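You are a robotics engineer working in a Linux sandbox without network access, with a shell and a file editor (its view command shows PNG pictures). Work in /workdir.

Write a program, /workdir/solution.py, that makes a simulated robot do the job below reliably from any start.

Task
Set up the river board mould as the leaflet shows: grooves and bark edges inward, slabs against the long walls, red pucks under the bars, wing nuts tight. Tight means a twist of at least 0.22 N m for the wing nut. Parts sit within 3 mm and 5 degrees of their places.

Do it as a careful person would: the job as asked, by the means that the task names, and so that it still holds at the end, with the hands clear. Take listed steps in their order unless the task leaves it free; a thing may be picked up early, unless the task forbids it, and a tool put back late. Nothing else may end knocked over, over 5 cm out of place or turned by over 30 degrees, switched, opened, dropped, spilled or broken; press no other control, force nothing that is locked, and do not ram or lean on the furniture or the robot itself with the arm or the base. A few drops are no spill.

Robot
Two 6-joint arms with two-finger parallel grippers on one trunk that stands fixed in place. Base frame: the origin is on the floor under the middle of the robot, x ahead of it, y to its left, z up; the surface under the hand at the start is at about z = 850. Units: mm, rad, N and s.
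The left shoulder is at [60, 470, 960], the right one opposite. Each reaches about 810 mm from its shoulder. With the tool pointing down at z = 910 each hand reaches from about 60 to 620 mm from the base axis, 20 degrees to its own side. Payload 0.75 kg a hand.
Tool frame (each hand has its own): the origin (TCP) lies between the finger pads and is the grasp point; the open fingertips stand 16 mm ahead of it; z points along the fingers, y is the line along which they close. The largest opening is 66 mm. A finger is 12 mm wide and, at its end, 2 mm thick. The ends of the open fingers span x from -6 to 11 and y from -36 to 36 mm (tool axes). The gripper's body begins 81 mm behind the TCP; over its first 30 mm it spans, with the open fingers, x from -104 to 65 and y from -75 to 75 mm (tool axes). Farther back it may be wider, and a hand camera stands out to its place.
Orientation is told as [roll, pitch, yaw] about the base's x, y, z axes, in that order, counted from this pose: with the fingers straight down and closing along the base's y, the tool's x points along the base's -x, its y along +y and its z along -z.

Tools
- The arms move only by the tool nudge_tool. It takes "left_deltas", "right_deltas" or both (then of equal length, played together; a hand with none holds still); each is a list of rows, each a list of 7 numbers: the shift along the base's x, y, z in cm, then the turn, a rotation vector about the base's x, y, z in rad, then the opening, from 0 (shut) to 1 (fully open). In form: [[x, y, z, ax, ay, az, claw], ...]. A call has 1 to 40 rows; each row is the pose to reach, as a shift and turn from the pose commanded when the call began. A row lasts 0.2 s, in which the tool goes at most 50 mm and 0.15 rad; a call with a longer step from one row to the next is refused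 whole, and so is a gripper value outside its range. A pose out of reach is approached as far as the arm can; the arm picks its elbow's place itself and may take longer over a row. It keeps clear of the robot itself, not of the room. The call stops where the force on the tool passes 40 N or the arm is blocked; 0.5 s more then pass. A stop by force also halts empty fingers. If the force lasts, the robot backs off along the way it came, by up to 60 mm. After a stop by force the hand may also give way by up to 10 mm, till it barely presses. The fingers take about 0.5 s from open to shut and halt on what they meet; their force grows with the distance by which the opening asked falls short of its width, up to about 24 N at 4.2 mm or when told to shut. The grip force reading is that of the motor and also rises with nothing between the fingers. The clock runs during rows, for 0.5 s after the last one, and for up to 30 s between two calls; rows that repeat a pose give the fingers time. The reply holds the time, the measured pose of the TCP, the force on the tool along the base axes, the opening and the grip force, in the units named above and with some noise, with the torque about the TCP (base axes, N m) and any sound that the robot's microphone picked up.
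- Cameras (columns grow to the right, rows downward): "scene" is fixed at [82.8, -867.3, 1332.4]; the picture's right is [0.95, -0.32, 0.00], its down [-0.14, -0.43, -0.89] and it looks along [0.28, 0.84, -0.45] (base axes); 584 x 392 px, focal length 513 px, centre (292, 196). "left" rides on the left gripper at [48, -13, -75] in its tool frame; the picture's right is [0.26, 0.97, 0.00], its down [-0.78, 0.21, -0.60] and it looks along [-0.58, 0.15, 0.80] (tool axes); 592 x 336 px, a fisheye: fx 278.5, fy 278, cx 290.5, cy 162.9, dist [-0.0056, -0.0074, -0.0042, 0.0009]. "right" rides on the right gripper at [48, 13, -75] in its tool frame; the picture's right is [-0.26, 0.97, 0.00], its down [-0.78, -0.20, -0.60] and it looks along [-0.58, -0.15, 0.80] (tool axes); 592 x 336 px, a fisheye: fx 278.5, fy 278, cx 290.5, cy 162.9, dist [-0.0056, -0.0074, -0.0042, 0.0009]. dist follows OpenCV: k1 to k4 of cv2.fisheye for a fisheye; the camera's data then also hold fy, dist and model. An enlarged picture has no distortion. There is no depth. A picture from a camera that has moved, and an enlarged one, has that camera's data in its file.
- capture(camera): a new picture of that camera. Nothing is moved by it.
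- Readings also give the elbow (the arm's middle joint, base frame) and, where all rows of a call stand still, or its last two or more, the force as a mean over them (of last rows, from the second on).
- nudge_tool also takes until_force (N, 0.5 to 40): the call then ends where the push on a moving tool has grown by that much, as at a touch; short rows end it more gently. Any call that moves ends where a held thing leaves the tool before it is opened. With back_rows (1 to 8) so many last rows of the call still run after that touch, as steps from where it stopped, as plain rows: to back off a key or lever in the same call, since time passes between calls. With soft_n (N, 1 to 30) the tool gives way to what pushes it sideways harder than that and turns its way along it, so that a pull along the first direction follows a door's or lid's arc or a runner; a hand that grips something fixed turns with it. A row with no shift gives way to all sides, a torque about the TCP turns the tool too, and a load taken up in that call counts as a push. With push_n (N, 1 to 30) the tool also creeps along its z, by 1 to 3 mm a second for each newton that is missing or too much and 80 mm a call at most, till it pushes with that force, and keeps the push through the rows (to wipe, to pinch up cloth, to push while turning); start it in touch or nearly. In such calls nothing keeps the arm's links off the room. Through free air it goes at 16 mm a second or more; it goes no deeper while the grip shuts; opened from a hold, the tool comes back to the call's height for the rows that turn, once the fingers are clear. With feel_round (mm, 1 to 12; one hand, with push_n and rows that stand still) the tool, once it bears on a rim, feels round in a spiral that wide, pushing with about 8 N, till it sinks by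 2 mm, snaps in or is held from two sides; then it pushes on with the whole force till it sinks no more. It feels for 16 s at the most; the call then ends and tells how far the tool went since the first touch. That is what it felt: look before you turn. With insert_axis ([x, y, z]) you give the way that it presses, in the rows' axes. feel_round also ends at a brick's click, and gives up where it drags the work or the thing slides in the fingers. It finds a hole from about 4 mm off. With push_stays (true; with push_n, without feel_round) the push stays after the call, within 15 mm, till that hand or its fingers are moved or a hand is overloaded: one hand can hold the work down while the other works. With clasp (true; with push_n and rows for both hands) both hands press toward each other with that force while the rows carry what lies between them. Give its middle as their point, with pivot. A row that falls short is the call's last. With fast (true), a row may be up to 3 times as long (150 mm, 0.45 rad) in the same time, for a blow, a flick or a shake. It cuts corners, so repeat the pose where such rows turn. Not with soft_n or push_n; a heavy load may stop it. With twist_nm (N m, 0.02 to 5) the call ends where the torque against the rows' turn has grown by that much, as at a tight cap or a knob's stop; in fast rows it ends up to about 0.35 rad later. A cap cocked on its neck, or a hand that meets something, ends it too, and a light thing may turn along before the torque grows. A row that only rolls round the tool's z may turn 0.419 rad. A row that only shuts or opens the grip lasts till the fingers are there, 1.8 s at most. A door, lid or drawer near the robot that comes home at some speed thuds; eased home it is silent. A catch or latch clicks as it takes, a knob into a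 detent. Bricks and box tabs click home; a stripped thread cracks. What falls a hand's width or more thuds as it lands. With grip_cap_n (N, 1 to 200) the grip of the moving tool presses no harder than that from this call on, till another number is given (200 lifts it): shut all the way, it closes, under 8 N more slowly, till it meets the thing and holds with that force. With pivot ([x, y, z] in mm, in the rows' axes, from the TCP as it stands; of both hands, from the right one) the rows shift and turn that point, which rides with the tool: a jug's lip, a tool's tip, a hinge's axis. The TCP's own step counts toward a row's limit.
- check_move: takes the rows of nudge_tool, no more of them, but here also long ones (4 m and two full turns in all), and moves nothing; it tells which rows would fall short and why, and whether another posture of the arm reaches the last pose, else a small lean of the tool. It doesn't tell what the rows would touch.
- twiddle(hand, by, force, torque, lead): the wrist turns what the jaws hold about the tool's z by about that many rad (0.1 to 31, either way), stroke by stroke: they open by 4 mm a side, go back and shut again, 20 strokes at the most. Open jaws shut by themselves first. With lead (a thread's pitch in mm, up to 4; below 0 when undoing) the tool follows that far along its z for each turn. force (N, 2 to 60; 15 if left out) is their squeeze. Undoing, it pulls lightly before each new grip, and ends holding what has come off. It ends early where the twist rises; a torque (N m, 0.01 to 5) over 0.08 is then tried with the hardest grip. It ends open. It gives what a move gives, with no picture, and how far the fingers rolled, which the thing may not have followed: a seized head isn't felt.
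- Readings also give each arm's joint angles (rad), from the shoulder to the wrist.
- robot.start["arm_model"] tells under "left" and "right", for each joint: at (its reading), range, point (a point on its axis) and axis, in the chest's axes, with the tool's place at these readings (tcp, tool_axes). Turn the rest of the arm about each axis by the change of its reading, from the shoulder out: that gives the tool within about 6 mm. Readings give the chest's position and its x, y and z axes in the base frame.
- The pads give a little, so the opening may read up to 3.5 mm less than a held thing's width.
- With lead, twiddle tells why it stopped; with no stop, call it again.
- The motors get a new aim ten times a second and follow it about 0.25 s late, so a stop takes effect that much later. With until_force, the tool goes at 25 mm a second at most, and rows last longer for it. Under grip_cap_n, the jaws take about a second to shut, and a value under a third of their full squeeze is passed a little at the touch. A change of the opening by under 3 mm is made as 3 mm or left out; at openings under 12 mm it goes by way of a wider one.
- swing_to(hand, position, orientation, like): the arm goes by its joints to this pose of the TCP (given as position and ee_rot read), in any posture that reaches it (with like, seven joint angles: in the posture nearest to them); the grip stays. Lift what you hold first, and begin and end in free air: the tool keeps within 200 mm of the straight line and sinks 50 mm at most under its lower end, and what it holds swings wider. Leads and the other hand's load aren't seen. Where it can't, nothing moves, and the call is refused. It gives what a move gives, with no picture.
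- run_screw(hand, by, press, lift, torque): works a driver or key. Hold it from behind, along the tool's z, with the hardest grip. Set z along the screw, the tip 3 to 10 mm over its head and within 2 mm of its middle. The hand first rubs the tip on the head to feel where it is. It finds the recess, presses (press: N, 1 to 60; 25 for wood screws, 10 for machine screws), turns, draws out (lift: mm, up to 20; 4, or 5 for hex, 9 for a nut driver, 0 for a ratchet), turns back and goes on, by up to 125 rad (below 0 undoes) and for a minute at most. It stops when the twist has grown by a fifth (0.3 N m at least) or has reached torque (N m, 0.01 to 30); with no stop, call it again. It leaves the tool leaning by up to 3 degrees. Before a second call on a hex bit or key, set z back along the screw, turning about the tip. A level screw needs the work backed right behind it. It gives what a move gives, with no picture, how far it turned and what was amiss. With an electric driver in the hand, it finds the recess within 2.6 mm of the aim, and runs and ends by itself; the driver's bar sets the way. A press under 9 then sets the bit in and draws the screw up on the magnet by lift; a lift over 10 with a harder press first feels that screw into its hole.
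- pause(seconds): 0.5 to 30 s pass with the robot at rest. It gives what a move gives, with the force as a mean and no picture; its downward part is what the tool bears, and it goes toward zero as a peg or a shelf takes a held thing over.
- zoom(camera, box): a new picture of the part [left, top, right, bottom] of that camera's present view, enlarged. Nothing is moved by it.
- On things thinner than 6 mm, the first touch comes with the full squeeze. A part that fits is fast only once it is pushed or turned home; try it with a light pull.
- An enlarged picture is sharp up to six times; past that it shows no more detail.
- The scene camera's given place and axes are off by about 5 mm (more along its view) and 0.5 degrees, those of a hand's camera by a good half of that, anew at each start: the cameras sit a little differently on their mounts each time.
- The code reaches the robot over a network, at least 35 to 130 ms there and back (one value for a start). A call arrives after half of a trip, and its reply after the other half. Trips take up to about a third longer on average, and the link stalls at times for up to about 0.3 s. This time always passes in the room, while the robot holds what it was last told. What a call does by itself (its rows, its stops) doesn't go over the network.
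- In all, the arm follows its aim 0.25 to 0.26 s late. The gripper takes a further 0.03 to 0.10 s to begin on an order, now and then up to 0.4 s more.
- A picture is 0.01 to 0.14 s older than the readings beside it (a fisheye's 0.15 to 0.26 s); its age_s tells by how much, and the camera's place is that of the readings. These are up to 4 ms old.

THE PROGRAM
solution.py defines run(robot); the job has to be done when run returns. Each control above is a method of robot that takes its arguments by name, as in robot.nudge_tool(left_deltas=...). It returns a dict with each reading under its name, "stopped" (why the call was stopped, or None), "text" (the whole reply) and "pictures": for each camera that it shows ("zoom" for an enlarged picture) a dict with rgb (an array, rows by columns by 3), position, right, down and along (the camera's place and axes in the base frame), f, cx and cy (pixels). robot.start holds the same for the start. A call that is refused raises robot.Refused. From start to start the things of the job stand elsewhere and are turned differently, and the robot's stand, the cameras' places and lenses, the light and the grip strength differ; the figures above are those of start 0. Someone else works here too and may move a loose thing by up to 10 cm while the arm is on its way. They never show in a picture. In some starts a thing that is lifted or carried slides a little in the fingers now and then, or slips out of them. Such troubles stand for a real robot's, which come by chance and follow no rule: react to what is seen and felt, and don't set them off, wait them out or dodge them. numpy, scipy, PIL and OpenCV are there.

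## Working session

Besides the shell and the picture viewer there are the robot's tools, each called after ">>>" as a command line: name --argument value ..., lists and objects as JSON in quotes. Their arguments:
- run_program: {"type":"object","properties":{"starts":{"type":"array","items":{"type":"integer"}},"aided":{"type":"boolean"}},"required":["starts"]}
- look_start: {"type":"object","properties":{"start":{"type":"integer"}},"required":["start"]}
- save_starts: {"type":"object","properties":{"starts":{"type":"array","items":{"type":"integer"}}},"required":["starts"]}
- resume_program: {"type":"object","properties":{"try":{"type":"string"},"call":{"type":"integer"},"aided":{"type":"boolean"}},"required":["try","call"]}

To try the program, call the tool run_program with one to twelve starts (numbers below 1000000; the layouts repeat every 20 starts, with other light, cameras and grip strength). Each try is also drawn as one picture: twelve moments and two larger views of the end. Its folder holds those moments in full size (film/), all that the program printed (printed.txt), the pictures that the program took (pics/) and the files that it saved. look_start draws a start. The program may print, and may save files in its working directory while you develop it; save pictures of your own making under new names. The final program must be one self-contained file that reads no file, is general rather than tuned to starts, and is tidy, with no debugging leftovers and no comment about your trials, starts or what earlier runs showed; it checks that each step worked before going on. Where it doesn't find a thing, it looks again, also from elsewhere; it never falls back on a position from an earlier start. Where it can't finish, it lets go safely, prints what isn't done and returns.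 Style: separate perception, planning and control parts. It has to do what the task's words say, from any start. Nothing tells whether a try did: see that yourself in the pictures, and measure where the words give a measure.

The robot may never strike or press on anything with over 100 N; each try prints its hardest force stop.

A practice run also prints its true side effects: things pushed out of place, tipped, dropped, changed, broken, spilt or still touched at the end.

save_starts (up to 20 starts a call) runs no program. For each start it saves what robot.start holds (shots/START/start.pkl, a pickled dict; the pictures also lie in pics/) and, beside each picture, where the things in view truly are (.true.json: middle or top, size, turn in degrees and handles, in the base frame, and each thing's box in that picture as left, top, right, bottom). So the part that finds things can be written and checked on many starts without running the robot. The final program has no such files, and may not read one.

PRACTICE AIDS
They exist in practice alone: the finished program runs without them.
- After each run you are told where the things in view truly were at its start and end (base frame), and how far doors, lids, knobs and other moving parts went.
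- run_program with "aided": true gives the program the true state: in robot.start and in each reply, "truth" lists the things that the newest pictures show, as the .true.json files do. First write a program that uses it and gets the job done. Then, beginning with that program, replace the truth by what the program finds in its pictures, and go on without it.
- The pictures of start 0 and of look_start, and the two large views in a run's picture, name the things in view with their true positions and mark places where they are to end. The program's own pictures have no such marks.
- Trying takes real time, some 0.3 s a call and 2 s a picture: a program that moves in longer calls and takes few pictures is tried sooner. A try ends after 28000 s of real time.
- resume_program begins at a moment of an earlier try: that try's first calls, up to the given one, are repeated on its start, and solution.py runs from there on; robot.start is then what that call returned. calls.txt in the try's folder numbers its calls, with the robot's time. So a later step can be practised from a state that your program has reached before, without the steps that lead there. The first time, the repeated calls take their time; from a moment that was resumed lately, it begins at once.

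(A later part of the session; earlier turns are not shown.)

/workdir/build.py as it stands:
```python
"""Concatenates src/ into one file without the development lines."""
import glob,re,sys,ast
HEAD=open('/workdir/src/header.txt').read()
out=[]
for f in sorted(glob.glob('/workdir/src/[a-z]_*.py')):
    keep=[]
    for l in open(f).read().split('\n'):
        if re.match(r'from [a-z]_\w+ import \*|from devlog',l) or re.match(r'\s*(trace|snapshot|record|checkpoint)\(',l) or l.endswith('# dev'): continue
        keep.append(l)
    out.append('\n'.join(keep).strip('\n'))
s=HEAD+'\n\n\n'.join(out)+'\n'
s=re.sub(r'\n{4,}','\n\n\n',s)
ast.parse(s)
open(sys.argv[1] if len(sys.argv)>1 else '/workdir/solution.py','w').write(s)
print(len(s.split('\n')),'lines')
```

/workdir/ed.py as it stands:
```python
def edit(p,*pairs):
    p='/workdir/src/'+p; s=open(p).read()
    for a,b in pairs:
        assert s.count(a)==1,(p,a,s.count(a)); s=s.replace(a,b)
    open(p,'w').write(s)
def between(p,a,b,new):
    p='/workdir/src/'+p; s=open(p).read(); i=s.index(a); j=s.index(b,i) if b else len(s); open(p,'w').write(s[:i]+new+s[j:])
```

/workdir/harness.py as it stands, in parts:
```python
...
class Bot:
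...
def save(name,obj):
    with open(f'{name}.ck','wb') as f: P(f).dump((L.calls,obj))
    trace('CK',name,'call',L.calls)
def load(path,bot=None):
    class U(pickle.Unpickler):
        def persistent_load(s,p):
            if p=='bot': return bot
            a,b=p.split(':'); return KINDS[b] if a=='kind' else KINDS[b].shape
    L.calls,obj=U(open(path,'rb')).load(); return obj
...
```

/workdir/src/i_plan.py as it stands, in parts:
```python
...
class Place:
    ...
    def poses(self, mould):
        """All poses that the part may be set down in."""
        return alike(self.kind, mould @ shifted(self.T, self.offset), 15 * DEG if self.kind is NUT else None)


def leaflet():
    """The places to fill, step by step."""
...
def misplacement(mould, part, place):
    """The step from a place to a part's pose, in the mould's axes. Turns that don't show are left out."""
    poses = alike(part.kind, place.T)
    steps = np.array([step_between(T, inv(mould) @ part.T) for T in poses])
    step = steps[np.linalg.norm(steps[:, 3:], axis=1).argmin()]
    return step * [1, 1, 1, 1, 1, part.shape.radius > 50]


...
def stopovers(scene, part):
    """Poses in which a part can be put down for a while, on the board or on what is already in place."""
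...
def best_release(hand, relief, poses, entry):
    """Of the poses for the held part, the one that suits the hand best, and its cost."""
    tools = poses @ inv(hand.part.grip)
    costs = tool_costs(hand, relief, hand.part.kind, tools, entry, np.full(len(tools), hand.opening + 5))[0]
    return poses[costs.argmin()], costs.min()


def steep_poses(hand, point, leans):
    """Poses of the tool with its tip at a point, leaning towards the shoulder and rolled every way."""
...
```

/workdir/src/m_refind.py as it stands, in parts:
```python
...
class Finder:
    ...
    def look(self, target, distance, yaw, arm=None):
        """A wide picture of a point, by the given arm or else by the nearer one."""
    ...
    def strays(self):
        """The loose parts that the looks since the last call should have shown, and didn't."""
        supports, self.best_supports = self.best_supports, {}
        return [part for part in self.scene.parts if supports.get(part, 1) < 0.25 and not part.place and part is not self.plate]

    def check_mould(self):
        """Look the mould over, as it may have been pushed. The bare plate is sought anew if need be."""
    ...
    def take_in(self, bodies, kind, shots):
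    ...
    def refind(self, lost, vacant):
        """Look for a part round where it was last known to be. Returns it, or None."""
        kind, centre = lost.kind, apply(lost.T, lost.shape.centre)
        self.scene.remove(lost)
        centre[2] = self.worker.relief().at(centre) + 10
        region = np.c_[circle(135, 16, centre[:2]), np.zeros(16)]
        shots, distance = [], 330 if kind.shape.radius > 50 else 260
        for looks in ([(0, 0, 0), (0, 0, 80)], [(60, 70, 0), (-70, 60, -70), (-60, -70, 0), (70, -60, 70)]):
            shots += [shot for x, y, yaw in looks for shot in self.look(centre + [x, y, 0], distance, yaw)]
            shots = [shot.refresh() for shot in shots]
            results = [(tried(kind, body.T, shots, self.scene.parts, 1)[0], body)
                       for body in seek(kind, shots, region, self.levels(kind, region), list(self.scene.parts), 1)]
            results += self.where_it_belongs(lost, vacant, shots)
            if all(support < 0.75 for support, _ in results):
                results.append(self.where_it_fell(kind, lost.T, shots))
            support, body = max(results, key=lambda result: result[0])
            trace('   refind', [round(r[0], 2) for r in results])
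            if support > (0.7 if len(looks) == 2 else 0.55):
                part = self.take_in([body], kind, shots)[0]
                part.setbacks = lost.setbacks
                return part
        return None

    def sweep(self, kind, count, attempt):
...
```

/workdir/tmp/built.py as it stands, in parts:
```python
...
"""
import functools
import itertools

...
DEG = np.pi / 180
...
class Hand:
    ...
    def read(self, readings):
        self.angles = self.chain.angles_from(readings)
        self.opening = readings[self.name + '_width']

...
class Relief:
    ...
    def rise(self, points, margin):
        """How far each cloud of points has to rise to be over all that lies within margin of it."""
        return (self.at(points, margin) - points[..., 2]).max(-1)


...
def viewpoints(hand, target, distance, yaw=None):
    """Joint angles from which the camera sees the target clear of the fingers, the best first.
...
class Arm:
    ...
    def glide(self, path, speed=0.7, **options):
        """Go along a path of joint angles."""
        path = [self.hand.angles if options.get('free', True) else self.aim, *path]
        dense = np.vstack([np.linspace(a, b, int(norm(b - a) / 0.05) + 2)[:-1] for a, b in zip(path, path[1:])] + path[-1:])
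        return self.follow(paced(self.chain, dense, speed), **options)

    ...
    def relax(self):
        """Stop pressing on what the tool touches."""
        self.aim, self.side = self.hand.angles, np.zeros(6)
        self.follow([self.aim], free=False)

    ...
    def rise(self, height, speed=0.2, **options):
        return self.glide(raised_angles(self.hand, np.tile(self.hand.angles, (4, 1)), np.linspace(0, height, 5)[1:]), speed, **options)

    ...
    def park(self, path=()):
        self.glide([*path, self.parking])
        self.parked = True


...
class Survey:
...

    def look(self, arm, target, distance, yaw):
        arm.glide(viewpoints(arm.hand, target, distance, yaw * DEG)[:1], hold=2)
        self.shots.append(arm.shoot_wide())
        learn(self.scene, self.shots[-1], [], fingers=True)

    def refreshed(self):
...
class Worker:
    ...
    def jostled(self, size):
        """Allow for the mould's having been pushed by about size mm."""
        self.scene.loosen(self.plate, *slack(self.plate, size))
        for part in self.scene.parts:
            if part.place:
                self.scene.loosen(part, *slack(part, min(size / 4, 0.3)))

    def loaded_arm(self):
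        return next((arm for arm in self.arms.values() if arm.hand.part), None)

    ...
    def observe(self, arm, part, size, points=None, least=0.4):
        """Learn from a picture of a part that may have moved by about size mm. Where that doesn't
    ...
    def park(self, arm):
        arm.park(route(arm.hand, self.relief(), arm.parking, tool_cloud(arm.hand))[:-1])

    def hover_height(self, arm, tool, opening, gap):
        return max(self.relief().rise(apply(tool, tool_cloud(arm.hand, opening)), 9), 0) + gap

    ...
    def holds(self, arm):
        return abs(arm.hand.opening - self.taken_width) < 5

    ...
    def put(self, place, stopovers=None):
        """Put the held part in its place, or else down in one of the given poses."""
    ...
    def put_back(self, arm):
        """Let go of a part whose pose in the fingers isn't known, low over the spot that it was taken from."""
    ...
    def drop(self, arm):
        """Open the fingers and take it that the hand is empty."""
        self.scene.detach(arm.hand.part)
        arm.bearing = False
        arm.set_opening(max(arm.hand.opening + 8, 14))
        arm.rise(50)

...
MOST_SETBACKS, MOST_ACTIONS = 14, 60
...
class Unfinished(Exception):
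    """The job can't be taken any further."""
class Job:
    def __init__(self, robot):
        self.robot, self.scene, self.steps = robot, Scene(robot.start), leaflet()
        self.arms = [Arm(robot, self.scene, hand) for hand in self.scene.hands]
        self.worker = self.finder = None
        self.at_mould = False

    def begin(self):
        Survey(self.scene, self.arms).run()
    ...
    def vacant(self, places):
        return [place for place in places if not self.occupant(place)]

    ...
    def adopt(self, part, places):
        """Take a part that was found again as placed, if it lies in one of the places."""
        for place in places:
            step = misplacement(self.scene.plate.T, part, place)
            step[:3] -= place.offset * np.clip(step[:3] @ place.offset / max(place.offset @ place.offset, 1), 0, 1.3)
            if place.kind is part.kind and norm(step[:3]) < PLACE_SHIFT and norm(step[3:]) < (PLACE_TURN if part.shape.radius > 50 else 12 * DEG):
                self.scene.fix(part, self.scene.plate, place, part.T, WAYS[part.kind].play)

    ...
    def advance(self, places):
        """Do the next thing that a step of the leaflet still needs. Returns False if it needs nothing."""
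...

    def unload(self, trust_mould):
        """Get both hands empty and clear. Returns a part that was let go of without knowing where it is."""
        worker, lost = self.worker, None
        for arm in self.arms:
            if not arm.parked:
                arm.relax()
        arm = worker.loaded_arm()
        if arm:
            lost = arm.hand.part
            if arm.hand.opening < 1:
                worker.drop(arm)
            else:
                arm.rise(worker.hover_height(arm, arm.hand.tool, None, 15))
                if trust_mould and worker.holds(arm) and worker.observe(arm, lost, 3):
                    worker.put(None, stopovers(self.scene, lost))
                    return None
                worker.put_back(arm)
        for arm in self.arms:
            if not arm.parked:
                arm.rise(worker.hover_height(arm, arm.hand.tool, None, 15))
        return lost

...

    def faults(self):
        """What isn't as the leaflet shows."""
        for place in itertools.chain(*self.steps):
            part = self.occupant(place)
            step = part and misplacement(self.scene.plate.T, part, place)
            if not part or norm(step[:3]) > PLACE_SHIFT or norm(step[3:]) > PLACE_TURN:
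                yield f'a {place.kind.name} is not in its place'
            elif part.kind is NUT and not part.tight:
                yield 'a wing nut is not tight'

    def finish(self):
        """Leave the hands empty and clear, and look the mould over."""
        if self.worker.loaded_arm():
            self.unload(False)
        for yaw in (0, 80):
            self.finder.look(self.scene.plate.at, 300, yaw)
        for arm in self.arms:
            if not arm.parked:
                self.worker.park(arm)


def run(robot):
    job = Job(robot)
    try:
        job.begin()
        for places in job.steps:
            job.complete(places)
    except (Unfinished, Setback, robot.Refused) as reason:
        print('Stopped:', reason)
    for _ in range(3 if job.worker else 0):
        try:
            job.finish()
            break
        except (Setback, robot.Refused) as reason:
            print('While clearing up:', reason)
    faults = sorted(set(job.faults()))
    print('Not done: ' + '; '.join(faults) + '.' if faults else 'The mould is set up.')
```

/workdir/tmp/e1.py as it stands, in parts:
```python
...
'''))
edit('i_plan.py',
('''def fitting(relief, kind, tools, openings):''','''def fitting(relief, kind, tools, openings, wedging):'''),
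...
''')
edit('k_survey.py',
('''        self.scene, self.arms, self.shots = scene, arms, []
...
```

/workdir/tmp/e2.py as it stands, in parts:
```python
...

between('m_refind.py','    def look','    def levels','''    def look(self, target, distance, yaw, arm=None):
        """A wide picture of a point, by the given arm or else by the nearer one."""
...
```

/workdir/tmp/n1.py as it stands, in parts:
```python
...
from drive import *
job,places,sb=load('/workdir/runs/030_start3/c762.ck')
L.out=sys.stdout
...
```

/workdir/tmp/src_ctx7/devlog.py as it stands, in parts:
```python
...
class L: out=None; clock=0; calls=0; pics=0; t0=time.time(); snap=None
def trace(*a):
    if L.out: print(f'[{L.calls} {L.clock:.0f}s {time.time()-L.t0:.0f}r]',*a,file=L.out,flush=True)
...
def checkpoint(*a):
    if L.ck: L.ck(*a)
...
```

```bash
cd /workdir; cat > tmp/e3.py <<'E'
import sys; sys.path.insert(0,'/workdir')
from ed import *
between('o_job.py','    def unload','    def faults','''    def unload(self, gently):
        """Get both hands empty and clear. A held part is set down properly if it can be seen in the
        fingers, and else let go of where it was taken from."""
        worker = self.worker
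        for arm in self.arms:
            if not arm.parked:
                arm.relax()
        arm = worker.loaded_arm()
        if arm:
            part = arm.hand.part
            self.lost.append(part)
            if arm.hand.opening < 1:
                worker.drop(arm)
            else:
                arm.rise(worker.hover_height(arm, arm.hand.tool, None, 15))
                if gently and worker.holds(arm) and worker.observe(arm, part, 3):
                    worker.put(None, stopovers(self.scene, part))
                    self.lost = [other for other in self.lost if other is not part]
                else:
                    worker.put_back(arm)
        for arm in self.arms:
            if not arm.parked:
                arm.rise(worker.hover_height(arm, arm.hand.tool, None, 15))

    def recover(self, places, in_a_row):
        """Clear up after a setback, and find what was lost or moved in it."""
        self.worker.jostled(1.5)
        self.unload(in_a_row < 3 and self.scene.plate not in self.lost)
        if self.at_mould and not self.finder.check_mould():
            raise Unfinished('the mould was not found again')
        self.at_mould = False
        self.finder.strays()
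        for _ in range(2):
            for part in self.lost:
                if part in self.scene.parts and part is not self.scene.plate:
                    for found in self.finder.refind(part, self.vacant(places)):
                        self.adopt(found, self.vacant(places))
            self.lost = self.finder.strays()
        self.lost = []

    def complete(self, places):
        """Do one step of the leaflet."""
        count = in_a_row = 0
        for _ in range(MOST_ACTIONS):
            checkpoint('s', (self, places, in_a_row))
            try:
                if in_a_row:
                    self.recover(places, in_a_row)
                    in_a_row = 0
                elif not self.advance(places):
                    return
            except (Setback, self.robot.Refused) as setback:
                trace('!!! SETBACK', setback)
                self.lost += [setback.part] if isinstance(setback, Lost) else []
                count, in_a_row = count + 1, in_a_row + 1
                if count > MOST_SETBACKS:
                    break
        raise Unfinished(f'a {places[0].kind.name} would not go in place')

''')
between('o_job.py','    def finish',None,'''    def finish(self):
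        """Leave the hands empty and clear, after a last look at the mould."""
        self.unload(False)
        for yaw in (0, 80):
            self.finder.look(self.scene.plate.at, 300, yaw)
        for arm in self.arms:
            if not arm.parked:
                self.worker.park(arm)

    def run(self):
        try:
            self.begin()
            for places in self.steps:
                self.complete(places)
        except Exception as reason:
            trace('CRASH', __import__('traceback').format_exc())
            print('Stopped:', reason)
        for _ in range(3 if self.worker else 0):
            try:
                self.finish()
                break
            except (Setback, self.robot.Refused) as reason:
                print('While clearing up:', reason)
        faults = sorted(set(self.faults()))
        trace('FINAL', faults, *[f'\\n   FINAL {p.name} {misplacement(self.scene.plate.T, p, p.place) * [1, 1, 1, 57, 57, 57]}' for p in self.scene.parts if p.place])
        print(f'Not done: {"; ".join(faults)}.' if faults else 'The mould is set up.')


def run(robot):
    Job(robot).run()
''')
edit('o_job.py',('''        self.at_mould = False

    def begin''','''        self.at_mould, self.lost = False, []

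    def begin'''))
edit('m_refind.py',('''Returns it, or None."""''','''Returns it in a list, if it is found."""'''),
('''                part = self.take_in([body], kind, shots)[0]
                part.setbacks = lost.setbacks
                return part
        return None
''','''                found = self.take_in([body], kind, shots)
                found[0].setbacks = lost.setbacks
                return found
        return []
'''))
edit('k_survey.py',('''    def look(self, arm, target, distance, yaw):
        arm.glide(viewpoints(arm.hand, target, distance, yaw * DEG)[:1], hold=2)
        self.shots''','''    def look(self, arm, target, distance, yaw):
        for goal in viewpoints(arm.hand, target, distance, yaw * DEG)[:1]:
            with contextlib.suppress(Setback):
                arm.glide([goal], hold=2)
        self.shots'''))
edit('a_geometry.py',('import functools\n','import contextlib\nimport functools\n'))
edit('i_plan.py',('''    return poses[costs.argmin()], costs.min()


def steep''','''    return min(zip(poses, costs), key=lambda option: option[1], default=(None, np.inf))


def steep'''))
E
python3 tmp/e3.py
cat > drive.py <<'E'
from harness import *
from o_job import *
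def setup(robot):
    robot=Bot(robot); L.ck=lambda n,o: save(f'c{L.calls}',o); return robot
def limit(first,n,in_a_row=0):
    complete=Job.complete
    def some(self,places):
        i=self.steps.index(places)
        if i==first and in_a_row: self.recover(places,in_a_row)
        if first<=i<n: complete(self,places)
    Job.complete=some
def fresh(robot,n=7):
    limit(0,n); Job(setup(robot)).run()
def again(robot,path,n=7):
    job,places,in_a_row=load('/workdir/runs/'+path,setup(robot))
    limit(job.steps.index(places),n,in_a_row); Job.begin=lambda s:None; job.run()
E
cat > solution.py <<'E'
import sys; sys.path.insert(0,'/workdir')
from drive import *
def run(robot): fresh(robot,7)
E
cat > lint.py <<'E'
"""Poor man's lint: undefined globals, unused top-level names and methods."""
import ast,sys,builtins,symtable,re
s=open(sys.argv[1]).read(); t=symtable.symtable(s,'x','exec')
top={x.get_name() for x in t.get_symbols() if x.is_assigned() or x.is_imported() or x.is_namespace()}
def walk(t):
    for x in t.get_symbols():
        if x.is_global() and x.is_referenced() and x.get_name() not in top and not hasattr(builtins,x.get_name()): print('undefined',x.get_name(),'in',t.get_name())
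        if t.get_type()=='function' and x.is_local() and not x.is_referenced() and not x.is_parameter() and x.get_name()!='_' and not any(x.get_name() in [y.get_name() for y in c.get_symbols()] for c in t.get_children()): print('unused local',x.get_name(),'in',t.get_name())
    for c in t.get_children(): walk(c)
walk(t)
names=top|{n.name for n in ast.walk(ast.parse(s)) if isinstance(n,ast.FunctionDef)}
for n in sorted(names):
    if len(re.findall(r'\b'+n+r'\b',s))<2 and not n.startswith('__'): print('unused',n)
print('longest line',max(map(len,s.split('\n'))), 'over 130:',sum(len(l)>130 for l in s.split('\n')))
E
python3 build.py tmp/built.py; python3 lint.py tmp/built.py; free -m; cat lg lr
```

```text
2805 lines
unused local along in search
unused local lines in search
unused local name in genexpr
unused local size in soften
unused local edges in sweep
unused local some in top_templates
unused local eye in nut_guesses
unused local xs in pinches
unused local relief in __init__
unused local stations in paced
unused local board in find_parts
unused local supports in strays
unused local board in levels
unused local heights in levels
unused local distance in refind
unused STUDS
unused angle_between
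unused on_level
longest line 170 over 130: 30
               total        used        free      shared  buff/cache   available
Mem:            3984         296        3768          13          88        3688
Swap:              0           0           0
#!/bin/bash
# show the log of the newest (or given) run, compactly
d=${1:-$(ls -d /workdir/runs/*|tail -1)}; echo $d
grep -v "${2:-NOPE}" $d/log.txt | sed 's/  */ /g; s/\[ /[/g; s/ \]/]/g; s/ [0-9]*r\]/]/; s/long wall/LW/g; s/end wall/EW/g; s/wing nut/nut/g; s/ slab//g' | tr -d "'" | cut -c1-200
#!/bin/bash
# lr run from to [exclude]
./lg runs/$1 "${4:-home [1-9]\| CK }" | awk -v a=$2 -v b=$3 '{n=substr($1,2)+0; if(n>=a&&n<=b)print}' | cut -c1-${W:-150}
```

>>> run_program --starts '[20,21,25,22,24,32]'

```text
start 20: the program ran to its end; ended at 1896 s after 968 calls; force stops 0; side effects: none; picture: runs/034_start20/film.png
truly, at the start (base frame, mm): long mould wall middle [527.0, 10.0, 882.0], turned -96.0 degrees; end wall middle [379.0, 487.0, 882.0], turned -62.0 degrees; clamp bar middle [390.0, -199.0, 870.0], turned -96.0 degrees; long mould wall middle [586.0, 4.0, 882.0], turned 84.0 degrees; end wall middle [566.0, 546.0, 876.0], turned -59.0 degrees; clamp bar middle [384.0, -259.0, 870.0], turned -96.0 degrees; walnut slab middle [455.0, 250.0, 874.0], turned 174.0 degrees; ash slab middle [465.0, 341.0, 874.0], turned 174.0 degrees; pressure puck middle [283.0, -309.0, 869.0], turned -96.0 degrees; wide washer middle [278.0, -361.0, 871.0], turned -96.0 degrees; pressure puck middle [353.0, -316.0, 869.0], turned -96.0 degrees; wide washer middle [347.0, -368.0, 871.0], turned -96.0 degrees; pressure puck middle [433.0, -328.0, 869.0], turned 84.0 degrees; wide washer middle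 [417.0, -375.0, 871.0], turned -96.0 degrees; pressure puck middle [546.0, -366.0, 869.0], turned -24.0 degrees; wide washer middle [487.0, -383.0, 871.0], turned -96.0 degrees
truly, at the end (base frame, mm): long mould wall middle [290.0, 35.0, 899.0], turned -96.0 degrees; end wall middle [393.0, 176.0, 899.0], turned 84.0 degrees; clamp bar middle [370.0, -53.0, 927.0], turned 84.0 degrees; long mould wall middle [465.0, 18.0, 899.0], turned 84.0 degrees; end wall middle [362.0, -123.0, 899.0], turned -96.0 degrees; clamp bar middle [386.0, 105.0, 927.0], turned -95.0 degrees; walnut slab middle [329.0, 30.0, 891.0], turned -96.0 degrees; ash slab middle [425.0, 20.0, 891.0], turned 84.0 degrees; pressure puck middle [421.0, -59.0, 911.0], turned 18.0 degrees; wide washer middle [456.0, -62.0, 936.0], turned 136.0 degrees; pressure puck middle [316.0, -46.0, 911.0], turned 19.0 degrees; wide washer middle [282.0, -45.0, 936.0], turned 28.0 degrees; pressure puck middle [438.0, 102.0, 911.0], turned 170.0 degrees; wide washer middle [298.0, 114.0, 936.0], turned -147.0 degrees; pressure puck middle [333.0, 111.0, 911.0], turned -30.0 degrees; wide washer middle [472.0, 97.0, 936.0], turned -34.0 degrees
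The mould is set up.

start 21: the program ran to its end; ended at 2110 s after 978 calls; force stops 6, the hardest at 49 N; side effects: rm bar0 is still touched; picture: runs/034_start21/film.png
truly, at the start (base frame, mm): long mould wall middle [577.0, 110.0, 882.0], turned -96.0 degrees; end wall middle [483.0, 527.0, 882.0], turned -96.0 degrees; clamp bar middle [440.0, -99.0, 870.0], turned -96.0 degrees; long mould wall middle [636.0, 104.0, 882.0], turned 84.0 degrees; end wall middle [568.0, 571.0, 882.0], turned -96.0 degrees; clamp bar middle [434.0, -159.0, 870.0], turned -96.0 degrees; walnut slab middle [506.0, 350.0, 874.0], turned 174.0 degrees; ash slab middle [515.0, 441.0, 874.0], turned 174.0 degrees; pressure puck middle [333.0, -209.0, 869.0], turned -96.0 degrees; wide washer middle [328.0, -261.0, 871.0], turned -96.0 degrees; pressure puck middle [403.0, -216.0, 869.0], turned -96.0 degrees; wide washer middle [397.0, -269.0, 871.0], turned -96.0 degrees; pressure puck middle [472.0, -223.0, 869.0], turned -96.0 degrees; wide washer middle [467.0, -276.0, 871.0], turned -96.0 degrees; pressure puck middle [577.0, -223.0, 869.0], turned -26.0 degrees; wide washer middle [537.0, -283.0, 871.0], turned -96.0 degrees
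truly, at the end (base frame, mm): long mould wall middle [337.0, 144.0, 899.0], turned -95.0 degrees; end wall middle [438.0, 287.0, 899.0], turned 85.0 degrees; clamp bar middle [420.0, 57.0, 927.0], turned -95.0 degrees; long mould wall middle [514.0, 130.0, 899.0], turned 85.0 degrees; end wall middle [412.0, -13.0, 899.0], turned -95.0 degrees; clamp bar middle [431.0, 217.0, 927.0], turned -95.0 degrees; walnut slab middle [377.0, 142.0, 891.0], turned -95.0 degrees; ash slab middle [472.0, 132.0, 891.0], turned 85.0 degrees; pressure puck middle [381.0, 221.0, 911.0], turned -18.0 degrees; wide washer middle [506.0, 50.0, 936.0], turned 137.0 degrees; pressure puck middle [474.0, 53.0, 911.0], turned 129.0 degrees; wide washer middle [332.0, 64.0, 936.0], turned 121.0 degrees; wing nut middle [332.0, 63.0, 947.0], turned 6.0 degrees; wing nut middle [391.0, -331.0, 872.0], turned -96.0 degrees; wing nut middle [416.0, -332.0, 870.0], turned -72.0 degrees; wing nut middle [506.0, 49.0, 952.0], turned -45.0 degrees
Stopped: a wing nut would not go in place
Not done: a wing nut is not in its place.

start 25: the program ran to its end; ended at 2345 s after 1261 calls; force stops 5, the hardest at 46 N; side effects: none; picture: runs/034_start25/film.png
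truly, at the start (base frame, mm): long mould wall middle [577.0, 60.0, 882.0], turned -96.0 degrees; end wall middle [483.0, 477.0, 882.0], turned -96.0 degrees; clamp bar middle [440.0, -149.0, 870.0], turned -96.0 degrees; long mould wall middle [636.0, 54.0, 882.0], turned 84.0 degrees; end wall middle [583.0, 543.0, 882.0], turned -73.0 degrees; clamp bar middle [434.0, -209.0, 870.0], turned -96.0 degrees; walnut slab middle [505.0, 300.0, 874.0], turned 174.0 degrees; ash slab middle [515.0, 391.0, 874.0], turned 174.0 degrees; pressure puck middle [333.0, -259.0, 869.0], turned -96.0 degrees; wide washer middle [328.0, -311.0, 871.0], turned -96.0 degrees; pressure puck middle [403.0, -266.0, 869.0], turned -96.0 degrees; wide washer middle [397.0, -318.0, 871.0], turned -96.0 degrees; pressure puck middle [472.0, -273.0, 869.0], turned -96.0 degrees; wide washer middle [467.0, -325.0, 871.0], turned -96.0 degrees; pressure puck middle [568.0, -359.0, 869.0], turned 144.0 degrees; wide washer middle [537.0, -333.0, 871.0], turned -96.0 degrees
truly, at the end (base frame, mm): long mould wall middle [295.0, 91.0, 899.0], turned -112.0 degrees; end wall middle [432.0, 198.0, 899.0], turned 68.0 degrees; clamp bar middle [346.0, -16.0, 927.0], turned -113.0 degrees; long mould wall middle [458.0, 24.0, 899.0], turned 68.0 degrees; end wall middle [320.0, -81.0, 899.0], turned -112.0 degrees; clamp bar middle [407.0, 133.0, 927.0], turned -112.0 degrees; walnut slab middle [333.0, 77.0, 891.0], turned -112.0 degrees; ash slab middle [420.0, 39.0, 891.0], turned 68.0 degrees; pressure puck middle [396.0, -35.0, 911.0], turned -26.0 degrees; wide washer middle [428.0, -49.0, 936.0], turned 53.0 degrees; pressure puck middle [298.0, 5.0, 911.0], turned 93.0 degrees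; wide washer middle [266.0, 18.0, 936.0], turned 73.0 degrees; pressure puck middle [455.0, 113.0, 911.0], turned 109.0 degrees; wide washer middle [326.0, 166.0, 936.0], turned -36.0 degrees; pressure puck middle [358.0, 154.0, 911.0], turned 169.0 degrees; wide washer middle [488.0, 99.0, 936.0], turned 133.0 degrees
Stopped: the mould was not found again
Not done: a wing nut is not in its place.

start 22: the program ran to its end; ended at 1419 s after 777 calls; force stops 12, the hardest at 52 N; side effects: rm base is still touched; picture: runs/034_start22/film.png
truly, at the start (base frame, mm): long mould wall middle [577.0, -40.0, 882.0], turned -96.0 degrees; end wall middle [483.0, 377.0, 882.0], turned -96.0 degrees; clamp bar middle [440.0, -249.0, 870.0], turned -96.0 degrees; long mould wall middle [636.0, -46.0, 882.0], turned 84.0 degrees; end wall middle [568.0, 421.0, 882.0], turned -96.0 degrees; clamp bar middle [434.0, -309.0, 870.0], turned -96.0 degrees; walnut slab middle [505.0, 200.0, 874.0], turned 174.0 degrees; ash slab middle [515.0, 291.0, 874.0], turned 174.0 degrees; pressure puck middle [333.0, -359.0, 869.0], turned -96.0 degrees; wide washer middle [328.0, -411.0, 871.0], turned -96.0 degrees; pressure puck middle [403.0, -366.0, 869.0], turned -96.0 degrees; wide washer middle [397.0, -419.0, 871.0], turned -96.0 degrees; pressure puck middle [507.0, -366.0, 869.0], turned -17.0 degrees; wide washer middle [467.0, -426.0, 871.0], turned -96.0 degrees; pressure puck middle [573.0, -386.0, 869.0], turned -176.0 degrees; wide washer middle [537.0, -433.0, 871.0], turned -96.0 degrees
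truly, at the end (base frame, mm): long mould wall middle [160.0, -208.0, 877.0], turned -112.0 degrees; end wall middle [296.0, -103.0, 895.0], turned 68.0 degrees; clamp bar middle [205.0, -316.0, 914.0], turned -112.0 degrees; long mould wall middle [320.0, -275.0, 903.0], turned 68.0 degrees; end wall middle [183.0, -381.0, 884.0], turned -112.0 degrees; clamp bar middle [266.0, -168.0, 921.0], turned -112.0 degrees; walnut slab middle [198.0, -224.0, 875.0], turned -112.0 degrees; ash slab middle [259.0, -250.0, 885.0], turned 66.0 degrees; pressure puck middle [155.0, -289.0, 890.0], turned -50.0 degrees; wide washer middle [125.0, -282.0, 910.0], turned 74.0 degrees; pressure puck middle [194.0, -311.0, 871.0], turned 61.0 degrees; wide washer middle [285.0, -348.0, 937.0], turned 105.0 degrees; wide washer middle [185.0, -134.0, 916.0], turned 177.0 degrees; wide washer middle [480.0, 133.0, 863.0], turned -137.0 degrees; wing nut middle [321.0, -474.0, 872.0], turned -96.0 degrees; wing nut middle [472.0, -480.0, 870.0], turned 101.0 degrees
Stopped: a washer would not go in place
While clearing up: stopped in row 3 (right hand): the force on the tool passed its limit at 40 N (the readings are from after the stop); the commanded pose is now the measured one
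While clearing up: stopped in row 3 (right hand): the force on the tool passed its limit at 40 N (the readings are from after the stop); the commanded pose is now the measured one
Not done: a washer is not in its place; a wing nut is not in its place.

start 24: the program ran to its end; ended at 1042 s after 508 calls; force stops 0; side effects: none; picture: runs/034_start24/film.png
truly, at the start (base frame, mm): long mould wall middle [527.0, 10.0, 882.0], turned -96.0 degrees; end wall middle [429.0, 420.0, 882.0], turned 97.0 degrees; clamp bar middle [390.0, -199.0, 870.0], turned -96.0 degrees; long mould wall middle [586.0, 4.0, 882.0], turned 84.0 degrees; end wall middle [578.0, 549.0, 860.0], turned 111.0 degrees; clamp bar middle [384.0, -259.0, 870.0], turned -96.0 degrees; walnut slab middle [455.0, 250.0, 874.0], turned 174.0 degrees; ash slab middle [465.0, 341.0, 874.0], turned 174.0 degrees; pressure puck middle [283.0, -309.0, 869.0], turned -96.0 degrees; wide washer middle [278.0, -361.0, 871.0], turned -96.0 degrees; pressure puck middle [353.0, -316.0, 869.0], turned -96.0 degrees; wide washer middle [347.0, -368.0, 871.0], turned -96.0 degrees; pressure puck middle [432.0, -326.0, 869.0], turned 169.0 degrees; wide washer middle [417.0, -375.0, 871.0], turned -96.0 degrees; pressure puck middle [529.0, -353.0, 869.0], turned 47.0 degrees; wide washer middle [487.0, -383.0, 871.0], turned -96.0 degrees
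truly, at the end (base frame, mm): long mould wall middle [289.0, 35.0, 899.0], turned -96.0 degrees; end wall middle [393.0, 176.0, 899.0], turned -96.0 degrees; clamp bar middle [369.0, -53.0, 927.0], turned -96.0 degrees; long mould wall middle [465.0, 18.0, 899.0], turned 84.0 degrees; end wall middle [362.0, -123.0, 899.0], turned 84.0 degrees; clamp bar middle [404.0, -181.0, 870.0], turned -92.0 degrees; walnut slab middle [329.0, 33.0, 891.0], turned -96.0 degrees; ash slab middle [424.0, 20.0, 891.0], turned 84.0 degrees; pressure puck middle [316.0, -49.0, 911.0], turned 2.0 degrees; wide washer middle [278.0, -361.0, 871.0], turned -96.0 degrees; pressure puck middle [423.0, -59.0, 911.0], turned 77.0 degrees; wide washer middle [347.0, -368.0, 871.0], turned -96.0 degrees; pressure puck middle [438.0, 100.0, 911.0], turned 13.0 degrees; wide washer middle [417.0, -375.0, 871.0], turned -96.0 degrees; pressure puck middle [332.0, 111.0, 911.0], turned 102.0 degrees; wide washer middle [487.0, -383.0, 871.0], turned -96.0 degrees
Stopped: a bar would not go in place
Not done: a bar is not in its place; a washer is not in its place; a wing nut is not in its place.

start 32: the program ran to its end; ended at 2388 s after 1205 calls; force stops 1, the hardest at 42 N; side effects: none; picture: runs/034_start32/film.png
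truly, at the start (base frame, mm): long mould wall middle [526.0, 10.0, 882.0], turned -96.0 degrees; end wall middle [433.0, 427.0, 882.0], turned -96.0 degrees; clamp bar middle [390.0, -199.0, 870.0], turned -96.0 degrees; long mould wall middle [570.0, -31.0, 882.0], turned -88.0 degrees; end wall middle [508.0, 548.0, 877.0], turned 42.0 degrees; clamp bar middle [384.0, -259.0, 870.0], turned -96.0 degrees; walnut slab middle [455.0, 250.0, 874.0], turned 174.0 degrees; ash slab middle [465.0, 341.0, 874.0], turned 174.0 degrees; pressure puck middle [283.0, -309.0, 869.0], turned -96.0 degrees; wide washer middle [278.0, -361.0, 871.0], turned -96.0 degrees; pressure puck middle [353.0, -316.0, 869.0], turned -96.0 degrees; wide washer middle [347.0, -368.0, 871.0], turned -96.0 degrees; pressure puck middle [422.0, -323.0, 869.0], turned -96.0 degrees; wide washer middle [417.0, -375.0, 871.0], turned -96.0 degrees; pressure puck middle [536.0, -351.0, 869.0], turned 102.0 degrees; wide washer middle [487.0, -383.0, 871.0], turned -96.0 degrees
truly, at the end (base frame, mm): long mould wall middle [286.0, 32.0, 899.0], turned -96.0 degrees; end wall middle [390.0, 173.0, 899.0], turned 84.0 degrees; clamp bar middle [367.0, -56.0, 927.0], turned -96.0 degrees; long mould wall middle [462.0, 15.0, 899.0], turned 84.0 degrees; end wall middle [358.0, -126.0, 899.0], turned 84.0 degrees; clamp bar middle [382.0, 103.0, 927.0], turned -96.0 degrees; walnut slab middle [326.0, 27.0, 891.0], turned -96.0 degrees; ash slab middle [421.0, 18.0, 891.0], turned 84.0 degrees; pressure puck middle [312.0, -52.0, 911.0], turned 49.0 degrees; wide washer middle [453.0, -66.0, 936.0], turned 67.0 degrees; pressure puck middle [419.0, -63.0, 911.0], turned 79.0 degrees;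 wide washer middle [279.0, -48.0, 936.0], turned -106.0 degrees; pressure puck middle [328.0, 107.0, 911.0], turned -131.0 degrees; wide washer middle [295.0, 110.0, 936.0], turned 69.0 degrees; pressure puck middle [435.0, 99.0, 911.0], turned 157.0 degrees; wing nut middle [453.0, -66.0, 947.0], turned 168.0 degrees
The mould is set up.
```

```bash
cd /workdir; tail -n 30 tmp/mon.txt | awk 'NR%4==0'; for s in 20 32 22; do ./lg runs/034_start$s | grep "===\|!!!\|STOP\|refind\|found\|pushed\|CRASH\|no plan\|blocked\|SOUND" | cut -c1-110 | sed 's/the force on the tool.*//' ; done
```

```text
10:04 1028 1.47 25
10:12 1035 0.45 25
10:20 988 0.79 22
10:28 971 0.48 21
10:36 913 0.34 17
10:44 636 0.10 9
10:52 527 0.47 1
[41 84s] === move LW right place 4.2 [30. -0. 28.] lean 35
[75 161s] === move LW right place 10.4 [-60. 0. 28.] lean 35
[100 199s] === move EW left place 0.7 [0. -0. 20.] lean 15
[134 260s] === move EW left stop 6.1 [0. -0. 20.] lean 11
[152 296s] === move EW right place 0.7 [-0. -0. 20.] lean 15
[155 307s] !!! SETBACK lost a EW
[161 321s] refind [0.84]
[161 321s] found EW [370.66 27.73 877.24] 84.29574527287231 [0.05 0. 1.]
[161 321s] === move EW right place 0.7 [-0. -0. 20.] lean 15
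[197 385s] === move walnut left place 1.8 [0. 3.75 17.] lean 0
[240 458s] pushed 32.23895266781472 [1.04 1.95]
[253 484s] pushed 8.380642927990738 [-0.07 1.61]
[253 484s] === move ash left place 1.6 [-13.9 -1.25 17.] lean 10
[256 497s] !!! SETBACK lost a ash
[262 512s] refind [0.92]
[262 512s] found ash [521.16 359.7 862.] 173.52771310375246 [0. 0. 1.]
[262 512s] === move ash left place 1.5 [-13.9 -1.25 17.] lean 10
[305 586s] pushed 33.18554426593485 [-0.79 0.02]
[305 586s] === move puck right place 0.3 [-0. -0. 7.] lean 10
[326 623s] === move puck right place 0.3 [-0. 0. 7.] lean 10
[345 655s] === move puck right place 2.3 [-0. -0. 7.] lean 35
[364 686s] === move puck right place 3.3 [-0. -0. 7.] lean 40
[387 755s] === move puck left place 0.3 [-0. 0. 7.] lean 10
[409 790s] === move puck left place 0.3 [-0. 0. 7.] lean 10
[429 816s] === move bar right place 0.4 [-0. -0. 8.] lean 0
[452 858s] === move bar right stop 5.8 [-0. -0. 8.] lean 20
[470 884s] === move bar left place 0.5 [-0. 0. 8.] lean 20
[493 927s] === move washer right place 0.4 [-0. 0. 1.] lean 10
[519 970s] === move washer right place 0.5 [-0. -0. 1.] lean 10
[540 1003s] === move washer right place 1.1 [0. -0. 1.] lean 25
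[562 1043s] === move washer right place 2.9 [0. 0. 1.] lean 40
[586 1081s] === move nut right place 0.4 [-0. 0. 6.5] lean 5
[658 1243s] STOPPED nudge_tool stopped in row 10 (right hand): the torque grew by the amount asked; the comman
[665 1250s] === move nut right place 2.2 [-0. 0. 6.5] lean 10
[748 1432s] STOPPED nudge_tool stopped in row 9 (right hand): the torque grew by the amount asked; the command
[755 1439s] === move nut right stop 15.6 [0. -0. 16.] lean 37
[776 1484s] === move nut left place 0.4 [0. 0. 6.5] lean 5
[840 1637s] STOPPED nudge_tool stopped in row 18 (left hand): the torque grew by the amount asked; the command
[847 1644s] === move nut right stop 16.7 [0. 0. 16.] lean 39
[869 1683s] === move nut left place 0.5 [-0. 0. 6.5] lean 5
[955 1869s] STOPPED nudge_tool stopped in row 20 (left hand): the torque grew by the amount asked; the command
[41 84s] === move LW right place 5.2 [30. -0. 28.] lean 35
[62 144s] === move LW right stop 16.3 [15. -0. 28.] lean 34
[81 170s] === move LW left stop 6.8 [0. 0. 28.] lean 0
[104 225s] === move LW left place 1.9 [15. 0. 28.] lean 25
[129 267s] === move EW left place 0.7 [-0. 0. 20.] lean 15
[178 346s] === move EW left stop 6.1 [-0. -0. 20.] lean 11
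[196 378s] === move EW right place 0.6 [-0. -0. 20.] lean 15
[232 445s] === move walnut left place 1.9 [0. 3.75 17.] lean 0
[235 461s] !!! SETBACK lost a walnut
[241 476s] refind [0.98]
[241 476s] found walnut [502.43 264.66 862.] 174.3635580768576 [0. 0. 1.]
[241 476s] === move walnut left place 0.7 [-0. 3.75 17.] lean 5
[282 545s] pushed 28.910023337526685 [0.12 1.72]
[282 545s] === move ash left place 1.8 [27.8 -3.95 17.] lean 5
[317 606s] !!! SETBACK the part does not go down
[334 638s] === move ash left place 1.5 [-13.9 -1.25 17.] lean 10
[380 712s] pushed 31.31490230581697 [-0.45 -1.55]
[380 712s] === move puck right place 0.3 [-0. -0. 7.] lean 10
[403 757s] === move puck right place 0.3 [-0. -0. 7.] lean 10
[421 792s] === move puck right place 2.6 [0. 0. 7.] lean 35
[441 824s] === move puck right place 3.4 [-0. -0. 7.] lean 40
[460 875s] === move bar right place 0.3 [0. -0. 8.] lean 10
[485 921s] === move bar right stop 6.0 [15. -0. 8.] lean 20
[504 950s] === move bar left place 0.3 [0. 0. 8.] lean 10
[527 993s] === move washer right place 0.4 [-0. -0. 1.] lean 10
[550 1032s] === move washer right place 0.5 [-0. -0. 1.] lean 10
[571 1070s] === move washer right place 1.2 [-0. -0. 1.] lean 25
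[616 1141s] === move washer right place 3.6 [0. -0. 1.] lean 40
[645 1196s] !!! SETBACK the part does not go down
[648 1199s] !!! SETBACK the grip does not suit the place
[651 1202s] !!! SETBACK the grip does not suit the place
[666 1244s] refind [0.82]
[666 1244s] found washer [520.22 -399.42 862.] -0.0030359972626675716 [0. -0. 1.]
[666 1244s] === move washer right place 3.8 [-0. 0. 1.] lean 40
[675 1263s] STOPPED nudge_tool stopped in row 10 (right hand): the held thing left the tool; the commanded pos
[675 1263s] !!! SETBACK stopped in row 10 (right hand): the held thing left the tool; the commanded pose is no
[685 1286s] refind [0.7, 0.05]
[685 1286s] found washer [563.5 -255.25 862.] 0.047461924839619446 [0. 0. 1.]
[685 1286s] === move washer right place 4.7 [0. -0. 1.] lean 40
[696 1304s] !!! SETBACK lost a washer
[702 1319s] refind [0.64, 0.66]
[710 1340s] refind [0.65, 0.66]
[710 1340s] found washer [577.27 -259.88 862.29] 0.14317352127336563 [0. 0. 1.]
[710 1340s] === move washer right place 5.6 [-0. -0. 1.] lean 40
[719 1361s] !!! SETBACK lost a washer
[725 1374s] refind [0.67, 0.25]
[733 1396s] refind [0.63, 0.23]
[733 1396s] found washer [588.63 -246.51 862.] -0.0009589039476722036 [0. -0. 1.]
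[733 1396s] === move washer right place 5.5 [0. -0. 1.] lean 40
[758 1439s] === move nut right place 0.4 [0. 0. 6.5] lean 5
[829 1604s] STOPPED nudge_tool stopped in row 9 (right hand): the held thing left the tool; the commanded pose
[837 1612s] === move nut right place 0.6 [0. 0. 6.5] lean 10
[879 1690s] !!! SETBACK found no way in
[896 1717s] === move nut right place 1.4 [0. 0. 6.5] lean 10
[973 1895s] STOPPED nudge_tool stopped in row 24 (right hand): the torque grew by the amount asked; the comman
[981 1903s] === move nut right place 2.6 [-0. -0. 6.5] lean 25
[1004 1949s] !!! SETBACK lost a nut
[1006 1953s] STOPPED nudge_tool stopped in row 4 (right hand): the held thing left the tool; the commanded pos
[1006 1953s] !!! SETBACK stopped in row 4 (right hand): the held thing left the tool; the commanded pose is no
[1017 1984s] refind [0.85, 0.72, 0.63, 0.64, 0.61, 0.61, 0.62, 0.63, 0.62, 0.63, 0.74, 0.85]
[1017 1984s] found nut [295.86 111.79 944.03] -103.75832811333197 [0. -0. 1.]
[1056 2083s] STOPPED nudge_tool stopped in row 23 (left hand): the held thing left the tool; the commanded pos
[1065 2092s] === move nut right place 7.3 [-0. -0. 6.5] lean 40
[1077 2116s] !!! SETBACK the grip does not suit the place
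[1095 2144s] === move nut right place 7.7 [0. -0. 6.5] lean 40
[1119 2187s] STOPPED nudge_tool stopped in row 25 (right hand): 
[1119 2187s] !!! SETBACK stopped in row 25 (right hand): 
[1121 2191s] STOPPED nudge_tool stopped in row 12 (right hand): the held thing left the tool; the commanded po
[1121 2191s] !!! SETBACK stopped in row 12 (right hand): the held thing left the tool; the commanded pose is n
[1134 2239s] refind [0.57, 0.57, 0.58, 0.58, 0.53, 0.58, 0.64, 0.83, 0.81, 0.64, 0.55, 0.54]
[1134 2239s] found nut [468.68 94.09 943.97] 19.07792966008117 [0. 0. 1.]
[1190 2362s] STOPPED nudge_tool stopped in row 14 (left hand): the torque grew by the amount asked; the comman
[41 91s] === move LW right place 5.0 [30. -0. 28.] lean 35
[65 156s] === move LW right stop 14.2 [-30. -0. 28.] lean 38
[67 161s] !!! SETBACK lost a LW
[74 179s] refind [0.85]
[74 179s] found LW [582.95 -28.63 862.] 82.1002519996885 [0. 0. 1.]
[74 179s] === move LW right place 7.1 [-45. -0. 28.] lean 35
[85 208s] STOPPED nudge_tool stopped in row 7 (right hand): 
[85 208s] !!! SETBACK stopped in row 7 (right hand): 
[105 235s] === move LW right place 2.1 [-15. 0. 28.] lean 25
[153 312s] === move EW left place 0.8 [0. -0. 20.] lean 15
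[187 371s] === move EW left stop 6.5 [25. -0. 20.] lean 15
[211 415s] === move EW right place 1.0 [25. -0. 20.] lean 15
[248 484s] === move walnut left place 3.9 [-13.9 3.3 17.] lean 10
[299 578s] pushed 31.0977054843292 [5.07 2.44]
[310 594s] pushed 6.95702322344328 [3.81 5.03]
[321 609s] pushed 5.423062684663855 [0.91 1.36]
[321 609s] === move ash left place 5.2 [-13.9 -1.25 17.] lean 30
[367 700s] pushed 33.843444740007136 [-1.12 -1.54]
[367 700s] === move puck right place 0.3 [-0. 0. 7.] lean 10
[387 738s] === move puck right place 0.3 [-0. -0. 7.] lean 10
[410 774s] === move puck right place 1.7 [-0. -0. 7.] lean 35
[425 799s] !!! SETBACK lost a plate
[440 838s] refind [0.86]
[440 838s] found puck [566.29 -386.18 862.] 1.238288777976211 [0. 0. 1.]
[440 838s] === move puck right place 1.7 [0. -0. 7.] lean 35
[465 878s] === move puck left place 0.5 [0. 0. 7.] lean 15
[484 918s] === move puck right place 1.7 [-0. -0. 7.] lean 35
[510 985s] === move bar right place 1.3 [-0. 0. 8.] lean 10
[538 1025s] === move bar right stop 6.3 [-0. 0. 8.] lean 25
[567 1067s] === move bar left place 1.1 [0. -0. 8.] lean 30
[590 1116s] === move washer right place 0.4 [-0. -0. 1.] lean 10
[623 1173s] === move washer right place 0.4 [0. -0. 1.] lean 10
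[650 1218s] === move washer right place 0.7 [-0. 0. 1.] lean 20
[678 1263s] === move washer right place 2.5 [-0. 0. 1.] lean 40
[733 1346s] STOPPED nudge_tool stopped in row 4 (right hand): 
[733 1346s] !!! SETBACK stopped in row 4 (right hand): 
[736 1350s] !!! SETBACK the grip does not suit the place
[739 1354s] !!! SETBACK the grip does not suit the place
[749 1386s] SOUND heard: thud
[755 1394s] STOPPED nudge_tool stopped in row 9 (right hand): 
[755 1394s] !!! SETBACK stopped in row 9 (right hand): 
[756 1396s] STOPPED nudge_tool stopped in row 4 (right hand): 
[756 1396s] !!! SETBACK stopped in row 4 (right hand): 
[757 1396s] STOPPED nudge_tool stopped in row 2 (right hand): 
[757 1396s] !!! SETBACK stopped in row 2 (right hand): 
[758 1398s] STOPPED nudge_tool stopped in row 3 (right hand): 
[758 1398s] !!! SETBACK stopped in row 3 (right hand): 
[759 1399s] STOPPED nudge_tool stopped in row 3 (right hand): 
[759 1399s] !!! SETBACK stopped in row 3 (right hand): 
[760 1400s] STOPPED nudge_tool stopped in row 3 (right hand): 
[760 1400s] !!! SETBACK stopped in row 3 (right hand): 
[761 1401s] STOPPED nudge_tool stopped in row 3 (right hand): the arm was blocked; the commanded pose is now t
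[761 1401s] !!! SETBACK stopped in row 3 (right hand): the arm was blocked; the commanded pose is now the meas
[762 1402s] STOPPED nudge_tool stopped in row 3 (right hand): the arm was blocked (hand on something outside);
[762 1402s] !!! SETBACK stopped in row 3 (right hand): the arm was blocked (hand on something outside); the co
[763 1403s] STOPPED nudge_tool stopped in row 3 (right hand): the arm was blocked (hand on something outside);
[763 1403s] !!! SETBACK stopped in row 3 (right hand): the arm was blocked (hand on something outside); the co
[764 1404s] STOPPED nudge_tool stopped in row 3 (right hand): the arm was blocked (hand on something outside);
[764 1404s] !!! SETBACK stopped in row 3 (right hand): the arm was blocked (hand on something outside); the co
[765 1406s] STOPPED nudge_tool stopped in row 7 (right hand): 
[765 1406s] !!! SETBACK stopped in row 7 (right hand): 
[766 1407s] STOPPED nudge_tool stopped in row 3 (right hand): 
[766 1407s] !!! SETBACK stopped in row 3 (right hand): 
[766 1407s] CRASH Traceback (most recent call last):
[767 1408s] STOPPED nudge_tool stopped in row 3 (right hand): 
[768 1409s] STOPPED nudge_tool stopped in row 3 (right hand): 
```

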